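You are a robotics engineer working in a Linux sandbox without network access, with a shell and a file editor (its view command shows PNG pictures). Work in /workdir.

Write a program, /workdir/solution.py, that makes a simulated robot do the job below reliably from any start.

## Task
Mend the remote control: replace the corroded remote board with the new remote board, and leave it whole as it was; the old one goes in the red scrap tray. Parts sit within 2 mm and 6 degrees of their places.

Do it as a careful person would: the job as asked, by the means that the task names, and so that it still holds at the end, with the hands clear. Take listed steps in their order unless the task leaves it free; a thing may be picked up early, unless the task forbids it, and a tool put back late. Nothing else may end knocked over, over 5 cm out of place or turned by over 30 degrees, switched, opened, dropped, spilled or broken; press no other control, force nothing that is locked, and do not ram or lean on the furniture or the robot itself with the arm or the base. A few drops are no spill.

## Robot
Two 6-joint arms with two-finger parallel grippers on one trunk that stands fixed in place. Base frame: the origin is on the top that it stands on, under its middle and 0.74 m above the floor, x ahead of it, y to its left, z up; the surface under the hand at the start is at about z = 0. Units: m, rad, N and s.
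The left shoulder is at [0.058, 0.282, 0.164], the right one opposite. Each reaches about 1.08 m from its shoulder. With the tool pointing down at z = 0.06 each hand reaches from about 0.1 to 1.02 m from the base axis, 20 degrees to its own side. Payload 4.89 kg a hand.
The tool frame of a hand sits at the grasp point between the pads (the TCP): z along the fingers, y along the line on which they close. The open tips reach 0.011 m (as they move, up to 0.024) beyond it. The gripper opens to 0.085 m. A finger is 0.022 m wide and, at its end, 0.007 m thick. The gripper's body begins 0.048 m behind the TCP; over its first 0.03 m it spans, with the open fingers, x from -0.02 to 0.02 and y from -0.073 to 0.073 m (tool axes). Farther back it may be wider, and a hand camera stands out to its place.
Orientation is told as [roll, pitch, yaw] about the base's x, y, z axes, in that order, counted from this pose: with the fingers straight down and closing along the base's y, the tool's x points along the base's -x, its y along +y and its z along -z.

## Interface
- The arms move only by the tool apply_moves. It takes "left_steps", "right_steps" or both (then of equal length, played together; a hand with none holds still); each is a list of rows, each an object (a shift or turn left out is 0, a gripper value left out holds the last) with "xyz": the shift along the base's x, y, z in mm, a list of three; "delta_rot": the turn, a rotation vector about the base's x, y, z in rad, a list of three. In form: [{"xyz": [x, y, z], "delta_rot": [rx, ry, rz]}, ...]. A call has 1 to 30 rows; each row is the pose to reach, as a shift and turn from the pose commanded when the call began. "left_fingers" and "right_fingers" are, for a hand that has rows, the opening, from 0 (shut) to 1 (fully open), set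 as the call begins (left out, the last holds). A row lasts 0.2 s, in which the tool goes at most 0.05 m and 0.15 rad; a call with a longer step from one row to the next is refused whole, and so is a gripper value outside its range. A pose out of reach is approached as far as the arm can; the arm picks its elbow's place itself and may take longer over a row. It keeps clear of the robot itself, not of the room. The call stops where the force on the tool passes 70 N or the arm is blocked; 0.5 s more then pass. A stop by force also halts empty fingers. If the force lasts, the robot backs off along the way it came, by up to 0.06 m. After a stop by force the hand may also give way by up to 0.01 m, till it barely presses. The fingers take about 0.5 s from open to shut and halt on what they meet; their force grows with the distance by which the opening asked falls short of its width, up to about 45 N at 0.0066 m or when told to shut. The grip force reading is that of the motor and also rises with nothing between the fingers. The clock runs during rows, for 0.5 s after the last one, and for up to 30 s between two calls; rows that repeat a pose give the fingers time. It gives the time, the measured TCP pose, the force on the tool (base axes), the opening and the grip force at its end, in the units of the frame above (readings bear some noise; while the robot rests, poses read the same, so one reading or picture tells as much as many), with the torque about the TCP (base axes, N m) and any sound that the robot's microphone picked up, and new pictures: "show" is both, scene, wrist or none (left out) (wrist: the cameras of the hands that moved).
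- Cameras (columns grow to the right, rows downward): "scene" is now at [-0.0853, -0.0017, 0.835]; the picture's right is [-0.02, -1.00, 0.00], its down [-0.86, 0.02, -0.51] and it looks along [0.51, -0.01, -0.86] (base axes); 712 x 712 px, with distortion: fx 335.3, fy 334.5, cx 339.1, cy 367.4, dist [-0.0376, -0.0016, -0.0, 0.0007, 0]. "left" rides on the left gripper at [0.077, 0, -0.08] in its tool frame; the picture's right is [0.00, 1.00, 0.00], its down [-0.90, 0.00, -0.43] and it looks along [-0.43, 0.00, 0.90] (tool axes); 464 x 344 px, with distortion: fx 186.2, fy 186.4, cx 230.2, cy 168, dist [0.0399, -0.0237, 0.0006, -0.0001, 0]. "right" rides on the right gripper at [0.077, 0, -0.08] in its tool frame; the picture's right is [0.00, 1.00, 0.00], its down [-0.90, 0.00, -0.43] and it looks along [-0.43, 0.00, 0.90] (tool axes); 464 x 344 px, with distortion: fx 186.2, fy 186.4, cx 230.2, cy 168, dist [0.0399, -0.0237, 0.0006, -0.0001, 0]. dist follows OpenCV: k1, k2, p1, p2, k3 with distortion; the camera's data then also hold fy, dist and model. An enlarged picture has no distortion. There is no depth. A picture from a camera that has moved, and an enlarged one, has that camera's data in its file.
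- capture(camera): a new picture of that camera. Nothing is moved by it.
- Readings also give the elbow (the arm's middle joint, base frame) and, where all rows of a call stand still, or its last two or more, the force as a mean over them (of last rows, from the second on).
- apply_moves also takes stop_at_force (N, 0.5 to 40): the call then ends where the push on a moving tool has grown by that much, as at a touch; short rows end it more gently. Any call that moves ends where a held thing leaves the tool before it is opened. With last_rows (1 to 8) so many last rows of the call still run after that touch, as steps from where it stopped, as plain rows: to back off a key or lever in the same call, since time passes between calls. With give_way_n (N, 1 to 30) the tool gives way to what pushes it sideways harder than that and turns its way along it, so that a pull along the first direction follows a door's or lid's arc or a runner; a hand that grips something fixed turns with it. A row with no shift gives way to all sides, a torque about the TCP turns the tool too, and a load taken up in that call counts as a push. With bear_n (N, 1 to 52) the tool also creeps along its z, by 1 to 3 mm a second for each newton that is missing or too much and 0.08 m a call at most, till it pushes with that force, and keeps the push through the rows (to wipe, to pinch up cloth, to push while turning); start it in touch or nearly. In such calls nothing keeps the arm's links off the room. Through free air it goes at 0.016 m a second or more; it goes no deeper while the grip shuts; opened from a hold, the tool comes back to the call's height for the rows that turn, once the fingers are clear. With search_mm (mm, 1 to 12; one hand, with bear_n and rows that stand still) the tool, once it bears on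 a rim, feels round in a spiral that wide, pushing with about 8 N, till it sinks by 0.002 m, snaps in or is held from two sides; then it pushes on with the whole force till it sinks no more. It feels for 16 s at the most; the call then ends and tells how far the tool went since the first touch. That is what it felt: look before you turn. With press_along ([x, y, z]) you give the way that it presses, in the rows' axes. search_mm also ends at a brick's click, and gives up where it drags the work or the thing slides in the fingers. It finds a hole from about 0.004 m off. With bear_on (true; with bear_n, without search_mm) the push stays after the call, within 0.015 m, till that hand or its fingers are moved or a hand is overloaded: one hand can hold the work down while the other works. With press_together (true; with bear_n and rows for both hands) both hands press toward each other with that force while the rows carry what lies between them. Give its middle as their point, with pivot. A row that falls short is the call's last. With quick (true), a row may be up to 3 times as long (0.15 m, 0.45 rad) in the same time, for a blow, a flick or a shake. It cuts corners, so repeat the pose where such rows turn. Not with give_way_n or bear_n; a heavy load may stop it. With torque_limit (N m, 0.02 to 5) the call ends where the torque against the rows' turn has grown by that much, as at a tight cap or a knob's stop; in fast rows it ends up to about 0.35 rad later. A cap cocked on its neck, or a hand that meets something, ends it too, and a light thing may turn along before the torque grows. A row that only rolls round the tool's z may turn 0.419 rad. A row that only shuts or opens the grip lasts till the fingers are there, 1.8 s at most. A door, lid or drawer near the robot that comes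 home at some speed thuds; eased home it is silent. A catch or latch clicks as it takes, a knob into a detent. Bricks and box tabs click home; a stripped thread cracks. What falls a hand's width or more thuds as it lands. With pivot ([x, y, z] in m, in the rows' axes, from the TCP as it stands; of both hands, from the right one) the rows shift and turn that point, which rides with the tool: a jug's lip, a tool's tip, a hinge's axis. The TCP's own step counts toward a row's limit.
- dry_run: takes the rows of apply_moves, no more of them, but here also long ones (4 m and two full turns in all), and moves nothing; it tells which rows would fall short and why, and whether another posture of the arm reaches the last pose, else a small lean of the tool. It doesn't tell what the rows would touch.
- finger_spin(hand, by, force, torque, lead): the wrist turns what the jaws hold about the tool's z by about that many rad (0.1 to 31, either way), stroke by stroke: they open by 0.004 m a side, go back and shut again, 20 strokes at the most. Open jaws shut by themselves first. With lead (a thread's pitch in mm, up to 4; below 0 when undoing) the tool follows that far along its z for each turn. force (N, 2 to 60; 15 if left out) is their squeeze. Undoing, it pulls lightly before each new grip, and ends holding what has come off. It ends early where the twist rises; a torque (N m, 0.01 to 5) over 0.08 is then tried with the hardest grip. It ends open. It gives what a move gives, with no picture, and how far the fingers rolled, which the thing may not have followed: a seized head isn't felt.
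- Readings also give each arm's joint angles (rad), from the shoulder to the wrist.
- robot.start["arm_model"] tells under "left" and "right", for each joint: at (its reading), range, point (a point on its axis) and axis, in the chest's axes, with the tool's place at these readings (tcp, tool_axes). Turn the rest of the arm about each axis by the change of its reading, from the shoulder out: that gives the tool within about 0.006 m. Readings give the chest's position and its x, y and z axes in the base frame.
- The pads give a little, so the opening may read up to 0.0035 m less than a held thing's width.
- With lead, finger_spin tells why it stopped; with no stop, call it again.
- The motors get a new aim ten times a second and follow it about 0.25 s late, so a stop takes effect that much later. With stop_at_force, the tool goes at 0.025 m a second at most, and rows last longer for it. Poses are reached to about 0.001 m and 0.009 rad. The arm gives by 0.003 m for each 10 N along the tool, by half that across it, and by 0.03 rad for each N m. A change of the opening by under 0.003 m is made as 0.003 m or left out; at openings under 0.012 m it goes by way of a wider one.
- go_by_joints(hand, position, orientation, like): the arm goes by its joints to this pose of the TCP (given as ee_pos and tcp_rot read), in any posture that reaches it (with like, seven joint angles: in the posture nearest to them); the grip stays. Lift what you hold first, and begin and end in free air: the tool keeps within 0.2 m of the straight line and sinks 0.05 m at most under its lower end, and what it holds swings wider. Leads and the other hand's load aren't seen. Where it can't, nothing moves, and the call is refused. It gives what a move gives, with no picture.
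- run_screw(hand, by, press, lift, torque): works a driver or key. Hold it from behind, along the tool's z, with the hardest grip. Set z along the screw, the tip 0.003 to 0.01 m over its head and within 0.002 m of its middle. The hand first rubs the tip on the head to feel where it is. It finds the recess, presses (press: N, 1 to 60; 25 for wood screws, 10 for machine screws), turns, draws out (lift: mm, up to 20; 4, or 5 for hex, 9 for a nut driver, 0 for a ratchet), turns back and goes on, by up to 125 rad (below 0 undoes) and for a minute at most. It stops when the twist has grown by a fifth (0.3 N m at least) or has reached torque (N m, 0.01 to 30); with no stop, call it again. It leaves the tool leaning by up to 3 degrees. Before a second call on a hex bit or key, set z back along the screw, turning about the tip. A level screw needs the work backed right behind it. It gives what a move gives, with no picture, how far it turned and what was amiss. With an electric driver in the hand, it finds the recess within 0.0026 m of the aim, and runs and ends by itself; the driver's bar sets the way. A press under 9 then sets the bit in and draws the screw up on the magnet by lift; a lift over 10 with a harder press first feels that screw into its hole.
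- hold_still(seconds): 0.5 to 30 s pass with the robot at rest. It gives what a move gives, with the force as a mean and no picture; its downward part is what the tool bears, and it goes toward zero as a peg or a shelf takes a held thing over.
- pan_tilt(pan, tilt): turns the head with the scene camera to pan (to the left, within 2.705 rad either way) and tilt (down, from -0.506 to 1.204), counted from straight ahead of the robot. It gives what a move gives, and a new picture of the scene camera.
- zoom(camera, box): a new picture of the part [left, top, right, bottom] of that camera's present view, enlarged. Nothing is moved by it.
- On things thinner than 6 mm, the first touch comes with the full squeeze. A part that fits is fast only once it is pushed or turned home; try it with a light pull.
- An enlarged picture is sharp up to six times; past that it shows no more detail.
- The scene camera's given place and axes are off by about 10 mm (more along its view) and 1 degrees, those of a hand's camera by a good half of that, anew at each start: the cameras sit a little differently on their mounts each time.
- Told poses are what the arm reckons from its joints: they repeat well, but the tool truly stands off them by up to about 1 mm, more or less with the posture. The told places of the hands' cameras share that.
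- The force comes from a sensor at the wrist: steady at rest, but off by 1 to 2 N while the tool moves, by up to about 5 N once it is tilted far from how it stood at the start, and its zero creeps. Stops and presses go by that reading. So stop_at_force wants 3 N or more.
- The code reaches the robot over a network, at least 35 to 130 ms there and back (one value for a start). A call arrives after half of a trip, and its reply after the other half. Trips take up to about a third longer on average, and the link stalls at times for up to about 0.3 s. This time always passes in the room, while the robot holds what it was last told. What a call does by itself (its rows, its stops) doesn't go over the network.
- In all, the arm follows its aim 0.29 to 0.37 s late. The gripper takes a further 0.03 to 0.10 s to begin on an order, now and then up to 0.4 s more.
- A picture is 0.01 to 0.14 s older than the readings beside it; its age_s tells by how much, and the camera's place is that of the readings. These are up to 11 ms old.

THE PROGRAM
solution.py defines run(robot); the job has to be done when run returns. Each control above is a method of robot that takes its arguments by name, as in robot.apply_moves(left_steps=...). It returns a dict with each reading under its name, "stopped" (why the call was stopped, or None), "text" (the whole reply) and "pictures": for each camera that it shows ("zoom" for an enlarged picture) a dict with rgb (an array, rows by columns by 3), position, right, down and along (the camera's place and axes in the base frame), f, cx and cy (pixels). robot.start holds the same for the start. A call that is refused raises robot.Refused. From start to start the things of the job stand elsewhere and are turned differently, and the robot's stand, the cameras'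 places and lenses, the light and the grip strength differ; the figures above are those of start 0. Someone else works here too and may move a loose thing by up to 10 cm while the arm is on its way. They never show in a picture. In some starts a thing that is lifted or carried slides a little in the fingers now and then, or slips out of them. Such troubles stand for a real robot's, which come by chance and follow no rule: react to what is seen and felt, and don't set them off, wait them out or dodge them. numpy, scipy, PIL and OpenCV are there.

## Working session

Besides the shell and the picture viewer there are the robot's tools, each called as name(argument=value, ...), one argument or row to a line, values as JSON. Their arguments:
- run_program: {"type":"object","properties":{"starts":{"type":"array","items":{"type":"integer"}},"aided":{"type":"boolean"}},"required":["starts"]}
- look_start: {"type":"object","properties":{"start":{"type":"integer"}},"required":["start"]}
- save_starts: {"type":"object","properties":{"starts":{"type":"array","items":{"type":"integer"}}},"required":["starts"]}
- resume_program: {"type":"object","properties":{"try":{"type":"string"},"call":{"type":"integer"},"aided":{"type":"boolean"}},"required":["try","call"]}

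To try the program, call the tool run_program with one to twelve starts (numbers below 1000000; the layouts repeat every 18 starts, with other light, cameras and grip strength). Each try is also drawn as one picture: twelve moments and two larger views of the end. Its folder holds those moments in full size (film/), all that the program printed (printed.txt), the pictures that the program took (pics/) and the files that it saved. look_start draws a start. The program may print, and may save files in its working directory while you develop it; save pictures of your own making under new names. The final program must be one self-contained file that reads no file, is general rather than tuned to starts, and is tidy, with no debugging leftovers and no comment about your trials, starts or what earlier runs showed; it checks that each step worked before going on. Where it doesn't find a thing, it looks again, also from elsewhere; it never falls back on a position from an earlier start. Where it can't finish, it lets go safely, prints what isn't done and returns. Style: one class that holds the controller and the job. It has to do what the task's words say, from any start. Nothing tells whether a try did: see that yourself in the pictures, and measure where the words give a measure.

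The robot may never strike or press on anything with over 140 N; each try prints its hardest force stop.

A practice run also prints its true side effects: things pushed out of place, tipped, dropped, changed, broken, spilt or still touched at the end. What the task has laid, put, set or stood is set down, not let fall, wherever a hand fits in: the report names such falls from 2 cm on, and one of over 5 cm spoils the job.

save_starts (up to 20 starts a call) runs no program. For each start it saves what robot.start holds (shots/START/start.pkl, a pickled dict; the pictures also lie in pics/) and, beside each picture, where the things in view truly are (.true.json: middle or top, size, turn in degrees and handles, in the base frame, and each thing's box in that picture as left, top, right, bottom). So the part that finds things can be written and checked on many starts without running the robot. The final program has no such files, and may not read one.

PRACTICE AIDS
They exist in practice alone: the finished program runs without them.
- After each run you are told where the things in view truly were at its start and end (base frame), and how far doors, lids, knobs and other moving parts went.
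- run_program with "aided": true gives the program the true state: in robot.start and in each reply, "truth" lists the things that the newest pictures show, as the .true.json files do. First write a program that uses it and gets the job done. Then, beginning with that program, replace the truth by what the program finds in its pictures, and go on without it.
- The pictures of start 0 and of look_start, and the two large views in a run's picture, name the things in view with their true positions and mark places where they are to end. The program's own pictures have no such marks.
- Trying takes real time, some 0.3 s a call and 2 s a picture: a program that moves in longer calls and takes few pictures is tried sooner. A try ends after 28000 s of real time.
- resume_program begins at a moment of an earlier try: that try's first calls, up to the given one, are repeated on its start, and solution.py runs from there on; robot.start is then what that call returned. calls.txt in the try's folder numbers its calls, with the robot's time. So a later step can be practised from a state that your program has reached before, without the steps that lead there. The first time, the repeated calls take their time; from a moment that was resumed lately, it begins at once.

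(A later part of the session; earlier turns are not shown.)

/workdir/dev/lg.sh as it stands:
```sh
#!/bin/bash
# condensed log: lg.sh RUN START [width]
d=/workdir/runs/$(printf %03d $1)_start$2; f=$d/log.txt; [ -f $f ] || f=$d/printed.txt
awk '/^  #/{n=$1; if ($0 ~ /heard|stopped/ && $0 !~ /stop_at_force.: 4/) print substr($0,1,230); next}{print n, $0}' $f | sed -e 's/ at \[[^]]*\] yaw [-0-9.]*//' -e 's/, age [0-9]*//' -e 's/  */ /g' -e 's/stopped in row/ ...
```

run_program(
  starts=[0,3,4,6,7,9],
  aided=true,
)

```text
start 0: the program ran to its end; ended at 329 s after 210 calls; force stops 0; side effects: none; picture: runs/022_start0/film.png
truly, at the start (base frame, m): remote body middle [0.224, 0.053, 0.02], turned -93.0 degrees; new remote board middle [0.362, -0.109, 0.016], turned -91.0 degrees; rubber keypad middle [0.225, 0.073, 0.032], turned -93.0 degrees; face plate middle [0.225, 0.073, 0.026], turned -93.0 degrees; red scrap tray top [0.335, 0.116, 0.011], turned -8.0 degrees; remote control leaflet middle [0.573, 0.038, 0.133], turned -91.0 degrees; scrap tray middle [0.335, 0.116, 0.016], turned 172.0 degrees; job board middle [0.291, 0.102, 0.008], turned -91.0 degrees
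truly, at the end (base frame, m): remote body middle [0.224, 0.052, 0.02], turned -93.0 degrees; new remote board middle [0.225, 0.072, 0.026], turned -93.0 degrees; rubber keypad middle [0.225, 0.073, 0.032], turned -93.0 degrees; face plate middle [0.225, 0.072, 0.026], turned -93.0 degrees; corroded remote board middle [0.336, 0.116, 0.012], turned -97.0 degrees; red scrap tray top [0.335, 0.116, 0.011], turned -8.0 degrees; blue t-shirt middle [0.454, 0.701, 0.046], its own corners (two of the hem, then the upper outer ends) [[0.411, 0.603, 0.002], [0.43, 0.635, 0.001], [0.494, 0.605, 0.03], [0.479, 0.605, 0.004]], the middle of its top edge [0.475, 0.76, 0.079], 13% lying open
Trying again to take the keypad out: the fingers did not close on the keypad.
The remote is mended, and the old board is in the scrap tray.

start 3: the program ran to its end; ended at 360 s after 237 calls; force stops 0; side effects: none; picture: runs/022_start3/film.png
truly, at the start (base frame, m): remote body middle [0.297, -0.048, 0.02], turned -70.0 degrees; new remote board middle [0.428, -0.211, 0.016], turned -88.0 degrees; rubber keypad middle [0.29, -0.03, 0.032], turned -70.0 degrees; face plate middle [0.29, -0.03, 0.026], turned -70.0 degrees; red scrap tray top [0.345, 0.206, 0.011], turned 92.0 degrees; remote control leaflet middle [0.608, 0.041, 0.133], turned -91.0 degrees; scrap tray middle [0.345, 0.206, 0.016], turned -88.0 degrees; job board middle [0.344, -0.005, 0.008], turned -88.0 degrees
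truly, at the end (base frame, m): remote body middle [0.296, -0.049, 0.02], turned -70.0 degrees; new remote board middle [0.289, -0.03, 0.026], turned -70.0 degrees; rubber keypad middle [0.289, -0.03, 0.032], turned -71.0 degrees; face plate middle [0.353, -0.224, 0.013], turned -87.0 degrees; corroded remote board middle [0.346, 0.205, 0.012], turned 2.0 degrees; red scrap tray top [0.345, 0.206, 0.011], turned 92.0 degrees; blue t-shirt middle [0.503, 0.652, 0.046], its own corners (two of the hem, then the upper outer ends) [[0.461, 0.553, 0.002], [0.479, 0.585, 0.001], [0.543, 0.555, 0.03], [0.529, 0.555, 0.004]], the middle of its top edge [0.525, 0.71, 0.079], 13% lying open; scrap tray middle [0.345, 0.206, 0.016], turned -88.0 degrees
Trying again to snap the face plate on: the face plate is no longer where it was.
Trying again to snap the face plate on: the face plate is no longer where it was.
Trying again to snap the face plate on: the face plate is no longer where it was.
Trying again to snap the face plate on: the face plate is no longer where it was.
Trying again to snap the face plate on: the face plate is no longer where it was.
Trying again to snap the face plate on: the face plate is no longer where it was.
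Trying again to snap the face plate on: the face plate is no longer where it was.
Stopped: could not snap the face plate on.

start 4: the program ran to its end; ended at 420 s after 267 calls; force stops 0; side effects: none; picture: runs/022_start4/film.png
truly, at the start (base frame, m): remote body middle [0.238, 0.082, 0.02], turned -91.0 degrees; new remote board middle [0.378, -0.075, 0.016], turned -87.0 degrees; rubber keypad middle [0.238, 0.102, 0.032], turned -91.0 degrees; face plate middle [0.238, 0.102, 0.026], turned -91.0 degrees; red scrap tray top [0.291, 0.341, 0.011], turned 93.0 degrees; remote control leaflet middle [0.573, 0.079, 0.133], turned -91.0 degrees; blue t-shirt middle [0.454, 0.751, 0.046], its own corners (two of the hem, then the upper outer ends) [[0.411, 0.653, 0.002], [0.43, 0.685, 0.001], [0.494, 0.655, 0.03], [0.479, 0.655, 0.004]], the middle of its top edge [0.475, 0.81, 0.079], 13% lying open; job board middle [0.292, 0.13, 0.008], turned -87.0 degrees; scrap tray middle [0.291, 0.341, 0.016], turned -87.0 degrees
truly, at the end (base frame, m): remote body middle [0.235, 0.082, 0.02], turned -90.0 degrees; new remote board middle [0.236, 0.102, 0.026], turned -91.0 degrees; rubber keypad middle [0.236, 0.102, 0.032], turned -90.0 degrees; face plate middle [0.236, 0.102, 0.026], turned -90.0 degrees; corroded remote board middle [0.291, 0.341, 0.012], turned 3.0 degrees; red scrap tray top [0.291, 0.341, 0.011], turned 93.0 degrees; scrap tray middle [0.291, 0.341, 0.016], turned -87.0 degrees; remote control leaflet middle [0.573, 0.079, 0.133], turned -91.0 degrees; blue t-shirt middle [0.454, 0.751, 0.046], its own corners (two of the hem, then the upper outer ends) [[0.411, 0.653, 0.002], [0.43, 0.685, 0.001],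 [0.494, 0.655, 0.03], [0.479, 0.655, 0.004]], the middle of its top edge [0.475, 0.81, 0.079], 13% lying open
Trying again to take the keypad out: the keypad slipped out of the fingers.
Trying again to put the old board in the scrap tray: the old board slipped out of the fingers.
Trying again to put the old board in the scrap tray: the old board slipped out of the fingers.
The remote is mended, and the old board is in the scrap tray.

start 6: the program ran to its end; ended at 360 s after 216 calls; force stops 0; side effects: none; picture: runs/022_start6/film.png
truly, at the start (base frame, m): remote body middle [0.332, -0.004, 0.02], turned -103.0 degrees; new remote board middle [0.406, -0.196, 0.016], turned -90.0 degrees; rubber keypad middle [0.337, 0.016, 0.032], turned -103.0 degrees; face plate middle [0.337, 0.016, 0.026], turned -103.0 degrees; red scrap tray top [0.342, 0.224, 0.011], turned 90.0 degrees; remote control leaflet middle [0.598, 0.077, 0.133], turned -85.0 degrees; scrap tray middle [0.342, 0.224, 0.016], turned -90.0 degrees
truly, at the end (base frame, m): remote body middle [0.336, -0.005, 0.02], turned -104.0 degrees; new remote board middle [0.34, 0.014, 0.026], turned -104.0 degrees; rubber keypad middle [0.34, 0.015, 0.032], turned -104.0 degrees; face plate middle [0.34, 0.014, 0.026], turned -104.0 degrees; corroded remote board middle [0.343, 0.224, 0.012], turned 0.0 degrees; red scrap tray top [0.342, 0.224, 0.011], turned 90.0 degrees; blue t-shirt middle [0.504, 0.651, 0.046], its own corners (two of the hem, then the upper outer ends) [[0.461, 0.553, 0.002], [0.48, 0.585, 0.001], [0.544, 0.555, 0.03], [0.529, 0.555, 0.004]], the middle of its top edge [0.525, 0.71, 0.079], 13% lying open; scrap tray middle [0.342, 0.224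, 0.016], turned -90.0 degrees; remote control leaflet middle [0.598, 0.077, 0.133], turned -85.0 degrees
Trying again to fit the keypad: the keypad stopped short of its seat.
Trying again to fit the keypad: the keypad stopped short of its seat.
The remote is mended, and the old board is in the scrap tray.

start 7: the program ran to its end; ended at 418 s after 290 calls; force stops 0; side effects: none; picture: runs/022_start7/film.png
truly, at the start (base frame, m): remote body middle [0.284, 0.037, 0.02], turned -124.0 degrees; new remote board middle [0.364, -0.142, 0.016], turned -92.0 degrees; rubber keypad middle [0.295, 0.054, 0.032], turned -124.0 degrees; face plate middle [0.295, 0.054, 0.026], turned -124.0 degrees; red scrap tray top [0.31, 0.28, 0.011], turned 88.0 degrees; remote control leaflet middle [0.544, -0.043, 0.133], turned -92.0 degrees; blue t-shirt middle [0.454, 0.701, 0.046], its own corners (two of the hem, then the upper outer ends) [[0.411, 0.603, 0.002], [0.43, 0.635, 0.001], [0.494, 0.605, 0.03], [0.479, 0.605, 0.004]], the middle of its top edge [0.475, 0.76, 0.079], 13% lying open; scrap tray middle [0.31, 0.28, 0.016], turned -92.0 degrees
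truly, at the end (base frame, m): remote body middle [0.285, 0.037, 0.02], turned -124.0 degrees; new remote board middle [0.296, 0.054, 0.026], turned -124.0 degrees; rubber keypad middle [0.296, 0.054, 0.032], turned -125.0 degrees; face plate middle [0.278, 0.026, 0.038], turned -124.0 degrees; corroded remote board middle [0.312, 0.278, 0.012], turned -1.0 degrees; red scrap tray top [0.31, 0.28, 0.011], turned 88.0 degrees; scrap tray middle [0.31, 0.28, 0.016], turned -92.0 degrees; blue t-shirt middle [0.454, 0.701, 0.046], its own corners (two of the hem, then the upper outer ends) [[0.411, 0.603, 0.002], [0.43, 0.635, 0.001], [0.494, 0.605, 0.03], [0.479, 0.605, 0.004]], the middle of its top edge [0.475, 0.76, 0.079], 13% lying open
Trying again to take the keypad out: the fingers did not close on the keypad.
Trying again to take the keypad out: the fingers did not close on the keypad.
Trying again to take the keypad out: the keypad slipped out of the fingers.
Trying again to fit the new board: the new board stopped short of its seat.
Trying again to snap the face plate on: the remote is no longer where it was.
Trying again to snap the face plate on: the remote is no longer where it was.
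Trying again to snap the face plate on: the remote is no longer where it was.
Trying again to snap the face plate on: the remote is no longer where it was.
Trying again to snap the face plate on: the remote is no longer where it was.
Trying again to snap the face plate on: the remote is no longer where it was.
Trying again to snap the face plate on: the remote is no longer where it was.
Stopped: could not snap the face plate on.

start 9: the program ran to its end; ended at 328 s after 200 calls; force stops 0; side effects: none; picture: runs/022_start9/film.png
truly, at the start (base frame, m): remote body middle [0.305, 0.049, 0.02], turned -116.0 degrees; new remote board middle [0.423, -0.212, 0.016], turned -90.0 degrees; rubber keypad middle [0.314, 0.067, 0.032], turned -116.0 degrees; face plate middle [0.314, 0.067, 0.026], turned -116.0 degrees; red scrap tray top [0.356, 0.208, 0.011], turned 90.0 degrees; remote control leaflet middle [0.619, 0.057, 0.133], turned -89.0 degrees; blue t-shirt middle [0.504, 0.651, 0.046], its own corners (two of the hem, then the upper outer ends) [[0.461, 0.553, 0.002], [0.48, 0.585, 0.001], [0.544, 0.555, 0.03], [0.529, 0.555, 0.004]], the middle of its top edge [0.525, 0.71, 0.079], 13% lying open; scrap tray middle [0.356, 0.208, 0.016], turned -90.0 degrees; job board middle [0.347, -0.002, 0.008], turned -90.0 degrees
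truly, at the end (base frame, m): remote body middle [0.305, 0.048, 0.02], turned -116.0 degrees; new remote board middle [0.314, 0.066, 0.026], turned -116.0 degrees; rubber keypad middle [0.314, 0.066, 0.032], turned -116.0 degrees; face plate middle [0.314, 0.066, 0.026], turned -116.0 degrees; corroded remote board middle [0.356, 0.208, 0.012], turned 0.0 degrees; red scrap tray top [0.356, 0.208, 0.011], turned 90.0 degrees; blue t-shirt middle [0.504, 0.651, 0.046], its own corners (two of the hem, then the upper outer ends) [[0.461, 0.553, 0.002], [0.48, 0.585, 0.001], [0.544, 0.555, 0.03], [0.529, 0.555, 0.004]], the middle of its top edge [0.525, 0.71, 0.079], 13% lying open; scrap tray middle [0.356, 0.208, 0.016], turned -90.0 degrees
The remote is mended, and the old board is in the scrap tray.
```

```bash
cd /workdir && echo "--- 0"; grep -n -B9 -A14 "did not close" runs/022_start0/log.txt | cut -c1-200 | sed -e 's/ at \[[^]]*\]//' ; echo "--- 3"; dev/lg.sh 22 3 | awk '/snap the face/{f=1} f' | head -12;  dev/lg.sh 22 3 | grep -n "face plate" | head -12
```

```text
--- 0
95- ACCEPT [1.0, 0.22, 0.2] keypad yaw -92.8 tilt 0.3 | ERR xy [ 0.  -0.8] z -0.1 yaw 0.2 (tilt 0, age 0)
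96-  #65 112s l n2 [0.225, 0.0725, 0.0687] [0.005, -0.002, -1.62] F[0.3, -0.5, -0.3] w0.0467 g0.0 {'left_fingers': 0.551} 
97-  #66 114s l n6 [0.225, 0.0726, 0.0565] [0.005, -0.002, -1.62] F[0.5, 0.1, 0.2] w0.0467 g0.0 {'stop_at_force': 7} 
98-  #67 114s l n1 [0.225, 0.0726, 0.0566] [0.005, -0.002, -1.62] F[-0.3, 0.4, 0.6] w0.0467 g0.1 {'show': 'wrist'} 
99- ACCEPT [1.0, 0.36, 0.25] keypad yaw -92.8 tilt 0.2 | ERR xy [ 0.1 -0.9] z -0.5 yaw 0.2 (tilt 0, age 0)
100-  #68 116s l n4 [0.2249, 0.0724, 0.05] [-0.003, -0.002, -1.62] F[0.2, 0.2, 0.5] w0.0467 g0.1 {'stop_at_force': 7} 
101-  #69 118s l n4 [0.225, 0.0723, 0.0501] [-0.003, -0.002, -1.62] F[-0.1, 0.8, 3.0] w0.0375 g21.5 {'left_fingers': 0.387} 
102-  #70 120s l n4 [0.225, 0.0724, 0.049] [-0.003, -0.002, -1.62] F[0.3, 0.1, 0.3] w0.0452 g0.1 {'left_fingers': 0.533} 
103-  #71 121s l n4 [0.2249, 0.0724, 0.0685] [-0.003, -0.002, -1.62] F[-0.1, -0.1, -0.9] w0.0452 g0.0  
104:Trying again to take the keypad out: the fingers did not close on the keypad.
105-  #72 122s l n2 [0.2236, 0.0522, 0.0692] [-0.003, 0.0, -1.62] F[0.2, 0.6, -0.7] w0.0853 g0.1 {'left_fingers': 1.0} 
106-  #73 123s l n1 [0.2237, 0.0522, 0.0693] [-0.003, -0.002, -1.62] F[0.6, 0.6, -0.5] w0.0853 g0.1 {'show': 'wrist'} 
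107- ACCEPT [0.98, 0.24, 0.18] keypad yaw -92.8 tilt 0.4 | ERR xy [-0.4 -0.8] z -0.3 yaw 0.2 (tilt 0, age 0)
108-  #74 124s l n2 [0.225, 0.0724, 0.0685] [0.004, -0.005, -1.62] F[0.3, -0.3, -0.1] w0.0473 g0.1 {'left_fingers': 0.551} 
109-  #75 126s l n6 [0.2249, 0.0727, 0.0566] [0.004, -0.005, -1.62] F[0.1, -0.1, 0.4] w0.0473 g0.1 {'stop_at_force': 7} 
110-  #76 127s l n1 [0.2249, 0.0727, 0.0567] [0.004, -0.005, -1.62] F[0.3, 0.0, 0.0] w0.0473 g0.0 {'show': 'wrist'} 
111- ACCEPT [0.99, 0.37, 0.23] keypad yaw -92.8 tilt 0.5 | ERR xy [-0.2 -0.9] z -0.7 yaw 0.2 (tilt 0, age 0)
112-  #77 129s l n4 [0.2251, 0.0724, 0.0498] [0.004, -0.005, -1.62] F[0.0, 0.4, 0.3] w0.0473 g0.1 {'stop_at_force': 7} 
113-  #78 131s l n4 [0.225, 0.0724, 0.05] [0.004, 0.003, -1.619] F[-0.3, 0.5, 1.0] w0.0335 g1.4 {'left_fingers': 0.387} 
114-  #79 132s l n4 [0.2249, 0.0719, 0.0693] [0.004, 0.003, -1.619] F[0.1, 0.0, -1.0] w0.0335 g1.1  
115-  #80 133s l n1 [0.2249, 0.0719, 0.0692] [0.004, 0.003, -1.619] F[0.0, -0.1, -0.9] w0.0335 g1.1 {'show': 'wrist'} 
116- HOLD [-0.3 -0.2 22.7 -2.6  9.6  1.9] keypad yaw -92.9 tilt 0.8 | ERR xy [-0.2 -0.4] z 0.5 yaw 0.1 (tilt 0, age 0)
117-  #81 135s l n7 [0.269, -0.1141, 0.0701] [-0.004, -0.007, -1.559] F[0.1, 0.1, -0.6] w0.0335 g0.7  
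118-  #82 136s l n1 [0.2691, -0.1139, 0.0702] [-0.004, -0.009, -1.559] F[0.2, 0.4, -0.6] w0.0335 g1.2 {'show': 'wrist'} 
--- 3
#170 ===== snap the face plate on
#172 ACCEPT [0.96, 0.29, 0.23] body tilt 0.0 | ERR xy [-1.6 2. ] z -0.1 yaw -0.6 (tilt 0)
#174 ACCEPT [0.81, 0.33, 0.3] face plate tilt 0.3 | ERR xy [-1.3 2.4] z -0.6 yaw -0.6 (tilt 0)
#178 REJECT [0.51, 0.34, 0.29] face plate tilt 0.1 | ERR xy [-1.2 3. ] z -0.3 yaw -0.6 (tilt 0)
#178 Trying again to snap the face plate on: the face plate is no longer where it was.
#181 ACCEPT [0.96, 0.29, 0.23] body tilt 0.0 | ERR xy [-1.7 1.9] z -0.1 yaw -0.6 (tilt 0)
#183 ACCEPT [0.79, 0.33, 0.29] face plate tilt 0.5 | ERR xy [-0.9 2.4] z -0.5 yaw -0.6 (tilt 0)
#187 REJECT [0.47, 0.32, 0.28] face plate tilt 0.1 | ERR xy [-0.8 3. ] z -0.2 yaw -0.6 (tilt 0)
#187 Trying again to snap the face plate on: the face plate is no longer where it was.
#190 ACCEPT [0.96, 0.29, 0.23] body tilt 0.0 | ERR xy [-1.6 2. ] z -0.1 yaw -0.6 (tilt 0)
#192 ACCEPT [0.81, 0.33, 0.3] face plate tilt 0.4 | ERR xy [-1.3 2.2] z -0.8 yaw -0.6 (tilt 0)
#198 REJECT [0.49, 0.3, 0.28] face plate tilt 0.1 | ERR xy [-1.2 2.9] z -0.3 yaw -0.6 (tilt 0)
22:#24 ===== take the face plate off
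26:#42 HOLD [ 0.5 -0.4 25.1 -5.1 -12.5 -2.6] face plate tilt 0.6 | ERR xy [-1.6 1.6] z -0.6 yaw -0.6 (tilt 0)
27:#44 NOHOLD [ 0.5 -0.4 25.1 -5.1 -12.5 -2.6] face plate tilt 0.3 | ERR xy [-0.8 2.1] z -0.4 yaw 0.1 (tilt 1)
29:#47 HOLD [ 0.6 -0.6 24.9 -5.5 -10.1 -1.7] face plate tilt 0.2 | ERR xy [-0.9 1.9] z 0.7 yaw -0.5 (tilt 1)
30:#53 ACCEPT [0.83, 0.33, 0.29] face plate tilt 0.3 | ERR xy [-0.9 1.6] z -0.6 yaw -0.6 (tilt 0)
67:#170 ===== snap the face plate on
69:#174 ACCEPT [0.81, 0.33, 0.3] face plate tilt 0.3 | ERR xy [-1.3 2.4] z -0.6 yaw -0.6 (tilt 0)
70:#178 REJECT [0.51, 0.34, 0.29] face plate tilt 0.1 | ERR xy [-1.2 3. ] z -0.3 yaw -0.6 (tilt 0)
71:#178 Trying again to snap the face plate on: the face plate is no longer where it was.
73:#183 ACCEPT [0.79, 0.33, 0.29] face plate tilt 0.5 | ERR xy [-0.9 2.4] z -0.5 yaw -0.6 (tilt 0)
74:#187 REJECT [0.47, 0.32, 0.28] face plate tilt 0.1 | ERR xy [-0.8 3. ] z -0.2 yaw -0.6 (tilt 0)
75:#187 Trying again to snap the face plate on: the face plate is no longer where it was.
```

```bash
cd /workdir && echo "--- 7"; dev/lg.sh 22 7 150| awk '/take the keypad/{f=1} f' | head -90; echo; tail -30 runs/022_start0/log.txt | cut -c1-200
```

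```text
--- 7
#56 ===== take the keypad out
#58 ACCEPT [0.95, 0.23, 0.16] keypad tilt 0.6 | ERR xy [0.4 1.2] z 0.1 yaw -0.4 (tilt 0)
#63 ACCEPT [0.94, 0.31, 0.23] keypad tilt 0.5 | ERR xy [0.1 1.4] z 0.2 yaw -0.4 (tilt 0)
#67 Trying again to take the keypad out: the fingers did not close on the keypad.
#69 ACCEPT [0.95, 0.24, 0.21] keypad tilt 0.4 | ERR xy [0.3 1.3] z 0.3 yaw -0.5 (tilt 0)
#72 ACCEPT [0.96, 0.34, 0.23] keypad tilt 0.5 | ERR xy [0.3 1.3] z 0.6 yaw -0.5 (tilt 0)
#79 Trying again to take the keypad out: the fingers did not close on the keypad.
#81 ACCEPT [0.92, 0.23, 0.22] keypad tilt 0.4 | ERR xy [0.7 1.2] z -0.0 yaw -0.6 (tilt 0)
#84 ACCEPT [0.95, 0.31, 0.23] keypad tilt 0.2 | ERR xy [0.5 1.1] z 0.3 yaw -0.6 (tilt 0)
#88 HOLD [ 0.2 -0.2 23.8 -0.2 5.6 -0.2] keypad tilt 0.2 | ERR xy [0.5 1.2] z 0.8 yaw 0.2 (tilt 0)
#91 NOHOLD [ 0.2 -0.2 23.8 -0.2 5.6 -0.2] keypad tilt 0.2 | ERR xy [-0.8 1.2] z 1.0 yaw -0.7 (tilt 0)
#91 ACCEPT [1.0, 0.37, 0.25] rest 1 tilt 0.0
#94 HOLD [-0.3 0.5 23.9 4.2 4.1 -0.4] keypad tilt 0.4 | ERR xy [0.4 1.4] z 0.7 yaw -0.2 (tilt 0)
#97 Trying again to take the keypad out: the keypad slipped out of the fingers.
#100 ACCEPT [0.96, 0.96, 0.17] keypad tilt 0.4 | ERR xy [0.2 0.9] z 0.5 yaw -0.5 (tilt 0)
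#108 ACCEPT [0.85, 0.23, 0.15] keypad tilt 0.4 | ERR xy [0. 0.9] z 0.6 yaw -0.5 (tilt 0)
#112 NOHOLD [-0.4 -0.2 23.6 2. -2. -3.3] keypad tilt 0.0 | ERR xy [-0.2 1. ] z 0.4 yaw -0.5 (tilt 0)
#115 NOHOLD [-0.4 -0.2 23.6 2. -2. -3.3] keypad tilt 0.0 | ERR xy [-0.7 1.1] z 1.3 yaw 0.0 (tilt 0)
#115 ACCEPT [1.0, 0.24, 0.22] rest 1 tilt 0.0
#118 HOLD [-0.3 0.4 23.7 3.3 -6.1 2. ] keypad tilt 0.2 | ERR xy [0.1 0.7] z 0.1 yaw -0.3 (tilt 0)
#127 ACCEPT [0.96, 0.23, 0.2] keypad tilt 0.3 | ERR xy [0.6 1.3] z 0.4 yaw 0.1 (tilt 0)
#127 ===== put the old board in the scrap tray
#129 ACCEPT [0.81, 0.32, 0.27] old board tilt 0.8 | ERR xy [0.8 1.2] z -0.6 yaw -0.7 (tilt 0)
#135 ACCEPT [0.88, 0.28, 0.27] old board tilt 0.8 | ERR xy [0.8 1.2] z -0.6 yaw -0.5 (tilt 0)
#139 HOLD [ 0.1 0. 20.4 -6.2 -13.4 -2.8] old board tilt 0.7 | ERR xy [0.7 1.3] z -0.9 yaw -0.5 (tilt 0)
#141 HOLD [ -1.9 0.4 20.6 -7.4 -16.1 0.9] old board tilt 0.4 | ERR xy [0.5 0.5] z -0.3 yaw -0.3 (tilt 0)
#141 ACCEPT [0.74, 0.64, 0.24] scrap tray tilt 0.0 | ERR xy [ 1.7 -0.2] z 0.0 yaw 0.6 (tilt 0)
#144 HOLD [ -1.7 0.9 20.5 -10.1 0.2 -4.1] old board tilt 1.0 | ERR xy [0.4 0.3] z 0.4 yaw 0.0 (tilt 1)
#150 ACCEPT [0.74, 0.58, 0.26] old board tilt 0.2 | ERR xy [0. 0.9] z -0.2 yaw -0.6 (tilt 0)
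#150 ===== fit the new board
#152 ACCEPT [0.96, 0.57, 0.31] body tilt 0.0 | ERR xy [0.2 1.6] z 0.0 yaw -0.5 (tilt 0)
#154 ACCEPT [1.0, 0.3, 0.29] new board tilt 0.9 | ERR xy [0.1 1.1] z -0.9 yaw 0.1 (tilt 0)
#161 ACCEPT [1.0, 0.3, 0.29] new board tilt 0.8 | ERR xy [0.1 1. ] z -0.5 yaw 0.1 (tilt 0)
#165 HOLD [ -0.3 0.5 21. -28.6 -12.7 3.2] new board tilt 2.1 | ERR xy [-0.2 0.9] z -0.5 yaw 0.1 (tilt 2)
#167 HOLD [ 0.4 -0.1 20.7 -32.9 -7.8 3.4] new board tilt 0.5 | ERR xy [0.2 1.3] z 0.3 yaw -0.7 (tilt 1)
#167 ACCEPT [1.0, 0.59, 0.23] body tilt 0.0 | ERR xy [0.2 1.4] z -0.0 yaw -0.5 (tilt 0)
#170 HOLD [ 0.4 -0.5 20.5 -30.6 -9.2 3.5] new board tilt 0.1 | ERR xy [0.3 1. ] z 0.2 yaw -0.7 (tilt 1)
#173 Trying again to fit the new board: the new board stopped short of its seat.
#175 HOLD [ 0.6 -0.3 20.6 -34. -9.2 3.4] new board tilt 0.1 | ERR xy [0.2 1.4] z 0.8 yaw -0.7 (tilt 1)
#177 HOLD [ 0.6 -0.1 20.7 -32.4 -7.7 3. ] new board tilt 0.1 | ERR xy [0.2 1.4] z 0.7 yaw -0.7 (tilt 1)
#177 ACCEPT [1.0, 0.61, 0.23] body tilt 0.0 | ERR xy [0.7 1.2] z -0.0 yaw -0.5 (tilt 0)
#180 HOLD [ 0.1 -0.2 20.8 -31.3 -9. 3. ] new board tilt 0.2 | ERR xy [0.5 1.4] z 0.5 yaw -0.3 (tilt 1)
#192 ACCEPT [0.94, 0.3, 0.28] new board tilt 1.0 | ERR xy [0.8 1.1] z -0.6 yaw -0.3 (tilt 0)
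#192 ACCEPT [0.93, 0.34, 0.29] body tilt 0.0 | ERR xy [1. 1.2] z -0.0 yaw -0.6 (tilt 0)
#192 ===== fit the keypad
#194 ACCEPT [0.93, 0.34, 0.29] body tilt 0.0 | ERR xy [0.9 1.3] z 0.0 yaw -0.7 (tilt 0)
#196 ACCEPT [0.95, 0.21, 0.19] keypad tilt 0.2 | ERR xy [0.8 1.2] z 0.4 yaw 0.1 (tilt 0)
#204 ACCEPT [0.83, 0.22, 0.22] keypad tilt 0.5 | ERR xy [0.4 1.4] z 0.4 yaw 0.0 (tilt 0)
#210 NOHOLD [ 0.3 0.1 23.3 -5. 7. 2.9] keypad tilt 0.0 | ERR xy [0.1 1.5] z 0.5 yaw 0.0 (tilt 0)
#213 HOLD [ 0.8 -0.5 23.1 -10. 4.7 4.2] keypad tilt 0.5 | ERR xy [0.8 1.5] z 0.8 yaw -0.6 (tilt 0)
#213 ACCEPT [0.81, 0.72, 0.19] body tilt 0.0 | ERR xy [-0.2 1.3] z -0.0 yaw -0.7 (tilt 0)
#217 HOLD [ 0.4 -0.2 22.9 -10.5 5.1 4.3] keypad tilt 0.2 | ERR xy [-0. 0.8] z 1.3 yaw -0.6 (tilt 1)
#224 ACCEPT [0.91, 0.23, 0.2] keypad tilt 0.5 | ERR xy [0.5 0.6] z 0.0 yaw 0.0 (tilt 0)
#224 ACCEPT [1.0, 0.27, 0.27] body tilt 0.0 | ERR xy [-0.1 1.1] z -0.0 yaw -0.6 (tilt 0)
#224 ===== snap the face plate on
#226 ACCEPT [1.0, 0.33, 0.29] body tilt 0.0 | ERR xy [-0.1 1.1] z -0.0 yaw -0.6 (tilt 0)
#228 ACCEPT [0.99, 0.3, 0.29] face plate tilt 0.8 | ERR xy [0.3 1.4] z -0.6 yaw 0.1 (tilt 0)
#232 ACCEPT [0.98, 0.29, 0.29] face plate tilt 0.2 | ERR xy [-0.1 1.9] z -0.1 yaw 0.1 (tilt 0)
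#236 NOHOLD [-0.4 0.2 24.3 2. 0. -0.3] face plate tilt 0.0 | ERR xy [0.3 1.4] z 0.4 yaw 0.1 (tilt 0)
#238 HOLD [ -0.5 -0. 25. -6.4 -13.5 0.6] face plate tilt 1.0 | ERR xy [0.8 1. ] z -0.8 yaw -0.4 (tilt 0)
#238 REJECT [0.17, 0.17, 0.17] body tilt 0.0 | ERR xy [-0.4 0.4] z -0.0 yaw -0.6 (tilt 0)
#240 HOLD [ 0.1 -0.1 24.7 0.1 -9.7 -1.2] face plate tilt 0.4 | ERR xy [0.7 1.7] z 1.2 yaw -0.3 (tilt 1)
#240 ACCEPT [0.75, 0.14, 0.13] body tilt 0.0 | ERR xy [0. 1.] z 0.0 yaw -0.5 (tilt 0)
#242 HOLD [-0.3 0.3 24.6 -7.9 -9.2 -0.6] face plate tilt 0.4 | ERR xy [0.5 1.6] z 0.1 yaw 0.1 (tilt 0)
#242 REJECT [0.17, 0.17, 0.17] body tilt 0.0 | ERR xy [-0.4 -0.1] z -0.0 yaw -0.5 (tilt 0)
#242 Trying again to snap the face plate on: the remote is no longer where it was.
#243 HOLD [ -0.6 0.3 24.8 -10.8 -12.1 0.2] face plate tilt 0.6 | ERR xy [0.3 1.3] z -0.1 yaw 0.1 (tilt 0)
#245 HOLD [ -0.5 0. 24.4 -9.1 -10.1 -0.1] face plate tilt 0.1 | ERR xy [0.1 1.6] z 1.2 yaw -0.4 (tilt 1)
#245 REJECT [0.17, 0.17, 0.17] body tilt 0.0 | ERR xy [-0.8 -0.3] z -0.0 yaw -0.5 (tilt 0)
#247 HOLD [-0. -0.3 24.7 0.7 -8.3 -1.1] face plate tilt 0.6 | ERR xy [0.3 1.6] z 0.7 yaw -0.3 (tilt 1)
#247 ACCEPT [0.74, 0.16, 0.14] body tilt 0.0 | ERR xy [0. 1.1] z 0.0 yaw -0.5 (tilt 0)
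#249 HOLD [ -0.3 -0. 27.9 -8.9 -10.5 6. ] face plate tilt 0.5 | ERR xy [0.3 1.4] z 0.2 yaw -0.7 (tilt 0)
#249 Trying again to snap the face plate on: the remote is no longer where it was.
#250 HOLD [ -0.3 -0.1 27.9 -9.8 -10.6 6.2] face plate tilt 0.6 | ERR xy [0.3 1.4] z 0.2 yaw -0.7 (tilt 0)
#252 HOLD [ -0.4 -0.1 28.3 -9.7 -12.2 4.9] face plate tilt 0.2 | ERR xy [0.9 1.8] z 0.7 yaw -0.7 (tilt 1)
#254 HOLD [-0.2 -0.1 27.7 -2.7 -5.4 4.3] face plate tilt 0.5 | ERR xy [0.5 1.3] z 0.7 yaw -0.6 (tilt 1)
#254 ACCEPT [0.78, 0.28, 0.15] body tilt 0.0 | ERR xy [0.2 0.9] z 0.0 yaw -0.4 (tilt 0)
#256 HOLD [ -0.5 0.2 28.1 -8.5 -12.3 7.4] face plate tilt 0.4 | ERR xy [0.8 1.5] z 0.2 yaw -0.7 (tilt 1)
#256 REJECT [0.25, 0.17, 0.17] body tilt 0.0 | ERR xy [-0.4 -0.2] z 0.0 yaw -0.4 (tilt 0)
#256 Trying again to snap the face plate on: the remote is no longer where it was.
#257 HOLD [ -0.5 0.2 28.2 -9.9 -12.5 7.5] face plate tilt 0.5 | ERR xy [0.8 1.5] z 0.2 yaw -0.7 (tilt 1)
#259 HOLD [ -0.3 -0.1 28.4 -10.2 -12.4 7.2] face plate tilt 0.3 | ERR xy [0.7 1.7] z 0.2 yaw -0.2 (tilt 1)
#261 HOLD [-0.6 -0.4 27.8 -2.7 -7.4 5. ] face plate tilt 0.6 | ERR xy [0.3 1.6] z 1.2 yaw -0.1 (tilt 1)
#261 ACCEPT [0.87, 0.32, 0.23] body tilt 0.0 | ERR xy [0. 0.8] z 0.0 yaw -0.4 (tilt 0)
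#263 HOLD [ -0.6 -0.1 28. -9.1 -12.7 6. ] face plate tilt 0.5 | ERR xy [0.7 1.1] z 0.1 yaw -0.2 (tilt 1)
#263 Trying again to snap the face plate on: the remote is no longer where it was.
#264 HOLD [ -0.6 -0.1 28. -10. -12.7 6. ] face plate tilt 0.5 | ERR xy [0.7 1.1] z 0.1 yaw -0.2 (tilt 1)
#266 HOLD [ -0.5 0. 28. -10. -10.7 5.4] face plate tilt 0.2 | ERR xy [0.7 1.2] z 1.0 yaw -0.2 (tilt 1)
#268 HOLD [-0.4 -0.2 27.7 -3. -5.8 4.4] face plate tilt 0.7 | ERR xy [0.4 1.8] z 1.0 yaw -0.1 (tilt 1)
#268 ACCEPT [0.79, 0.29, 0.16] body tilt 0.0 | ERR xy [-0. 0.9] z 0.0 yaw -0.5 (tilt 0)

  #186 287s l n6 [0.223, 0.0412, 0.0739] [-0.007, 0.007, -1.621] F[-0.1, -0.9, -0.8] w0.05 g38.5  
  #187 288s l n1 [0.223, 0.0412, 0.0737] [-0.007, 0.005, -1.621] F[0.1, -0.8, -0.6] w0.05 g39.1 {'show': 'wrist'} 
 HOLD [-0.6  0.1 25.8 -4.8 -6.9  0.7] face plate at [222.9  40.7  47.9] yaw -92.9 tilt 0.2 | ERR xy [-0.1 -0.3] z -0.1 yaw 0.1 (tilt 1, age 0)
 ACCEPT [0.81, 0.18, 0.17] body at [224.9  72.    6.9] yaw -92.8 tilt 0.0 | ERR xy [-0.1 -1. ] z -0.1 yaw 0.2 (tilt 0, age 0)
  #188 290s l n2 [0.2251, 0.0726, 0.0714] [-0.007, 0.007, -1.621] F[-0.4, -0.6, -0.7] w0.05 g39.0  
  #189 291s l n3 [0.2252, 0.0725, 0.0627] [-0.007, 0.005, -1.621] F[-0.8, -0.3, -0.6] w0.05 g38.6 {'stop_at_force': 7} 
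  #190 292s l n1 [0.2252, 0.0725, 0.0627] [-0.007, 0.005, -1.621] F[-0.5, -0.1, -0.4] w0.05 g38.6 {'show': 'wrist'} 
 HOLD [-0.9 -0.3 25.9 -4.1 -7.  -0.7] face plate at [224.7  71.8  36.8] yaw -92.8 tilt 0.2 | ERR xy [-0.3 -0.2] z -0.2 yaw 0.2 (tilt 1, age 0)
  #191 293s l n4 [0.225, 0.0724, 0.0543] [-0.007, 0.007, -1.622] F[-0.4, 0.0, -0.3] w0.05 g38.8 {'stop_at_force': 7} 
  #192 295s l n3 [0.2252, 0.0727, 0.0505] [-0.007, 0.006, -1.621] F[-0.5, -0.9, 0.1] w0.05 g38.6 {'stop_at_force': 7} 
  #193 297s l n10 [0.2253, 0.0724, 0.0462] [-0.005, 0.005, -1.621] F[-0.2, -0.5, 0.7] w0.05 g38.8 {'stop_at_force': 4} ['stopped in row 9 (left hand): the force on the tool changed by as much']
  #194 299s l n4 [0.2253, 0.0724, 0.0462] [-0.005, 0.005, -1.621] F[-0.3, -0.5, 0.0] w0.058 g0.0 {'left_fingers': 0.68} 
  #195 300s l n4 [0.2254, 0.0726, 0.0681] [-0.005, 0.005, -1.621] F[-0.1, -0.5, -1.1] w0.058 g0.1  
  #196 301s l n2 [0.2243, 0.0526, 0.0692] [0.004, -0.002, -1.621] F[-0.2, -0.3, -0.4] w0.0853 g0.0 {'left_fingers': 1.0} 
  #197 302s l n1 [0.2243, 0.0527, 0.0693] [0.004, -0.004, -1.621] F[-0.6, 0.0, -0.6] w0.0853 g0.1 {'show': 'wrist'} 
 ACCEPT [0.91, 0.41, 0.22] remote at [224.9  71.9   7.1] yaw -92.9 tilt 0.0 | ERR xy [-0.1 -1.1] z 0.1 yaw 0.1 (tilt 0, age 0)
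  #198 304s l n2 [0.2248, 0.0715, 0.0703] [0.004, -0.004, -1.621] F[-0.4, -1.1, -0.6] w0.038 g0.0 {'left_fingers': 0.445} 
  #199 306s l n4 [0.2248, 0.0721, 0.0634] [0.004, -0.004, -1.621] F[-0.5, -0.5, -0.2] w0.038 g0.0 {'stop_at_force': 7} 
  #200 309s l n30 [0.225, 0.0721, 0.0557] [0.004, -0.004, -1.621] F[-0.4, -0.4, 0.9] w0.038 g0.3 {'stop_at_force': 4} ['stopped in row 14 (left hand): the force on the tool changed by as muc']
  #201 313s l n15 [0.2255, 0.0715, 0.054] [0.002, -0.002, -1.621] F[-5.8, 5.0, 31.8] w0.0372 g8.5 {'bear_n': 32} ['heard: snap']
  #202 314s l n3 [0.2255, 0.0717, 0.0543] [0.002, -0.002, -1.621] F[-1.1, 0.0, 7.0] w0.036 g3.2  
  #203 315s l n3 [0.2245, 0.0718, 0.0666] [0.002, -0.004, -1.621] F[-0.5, -0.4, -1.1] w0.0385 g0.1  ['stopped in row 3 (left hand): the held thing left the tool; the comman']
  #204 316s l n2 [0.2255, 0.0717, 0.0689] [0.002, -0.002, -1.621] F[-0.7, -0.6, -1.0] w0.038 g0.3  
  #205 317s l n2 [0.2249, 0.0719, 0.0706] [0.002, -0.002, -1.621] F[-1.0, -0.9, -1.1] w0.038 g0.1 {'left_fingers': 0.445} 
  #206 319s l n4 [0.2249, 0.0717, 0.0636] [0.002, -0.002, -1.621] F[0.0, -1.1, -0.3] w0.038 g0.0 {'stop_at_force': 7} 
  #207 322s l n30 [0.2248, 0.0716, 0.0544] [0.002, -0.002, -1.621] F[-0.3, -0.5, 0.8] w0.0385 g0.0 {'stop_at_force': 4} ['stopped in row 15 (left hand): the force on the tool changed by as muc']
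The remote is mended, and the old board is in the scrap tray.
  #208 324s l n6 [0.2249, 0.0716, 0.2048] [0.002, -0.002, -1.621] F[-0.5, -0.6, -1.1] w0.0385 g0.0  
  #209 328s l n15 [0.5001, 0.4204, 0.3396] [0.0, 0.002, -0.004] F[-1.0, -1.1, -0.5] w0.038 g0.2  
  #210 329s r n2 [0.5001, -0.4497, 0.3398] [-0.004, 0.0, 0.002] F[0.3, -0.1, -0.7] w0.066 g0.0  
```

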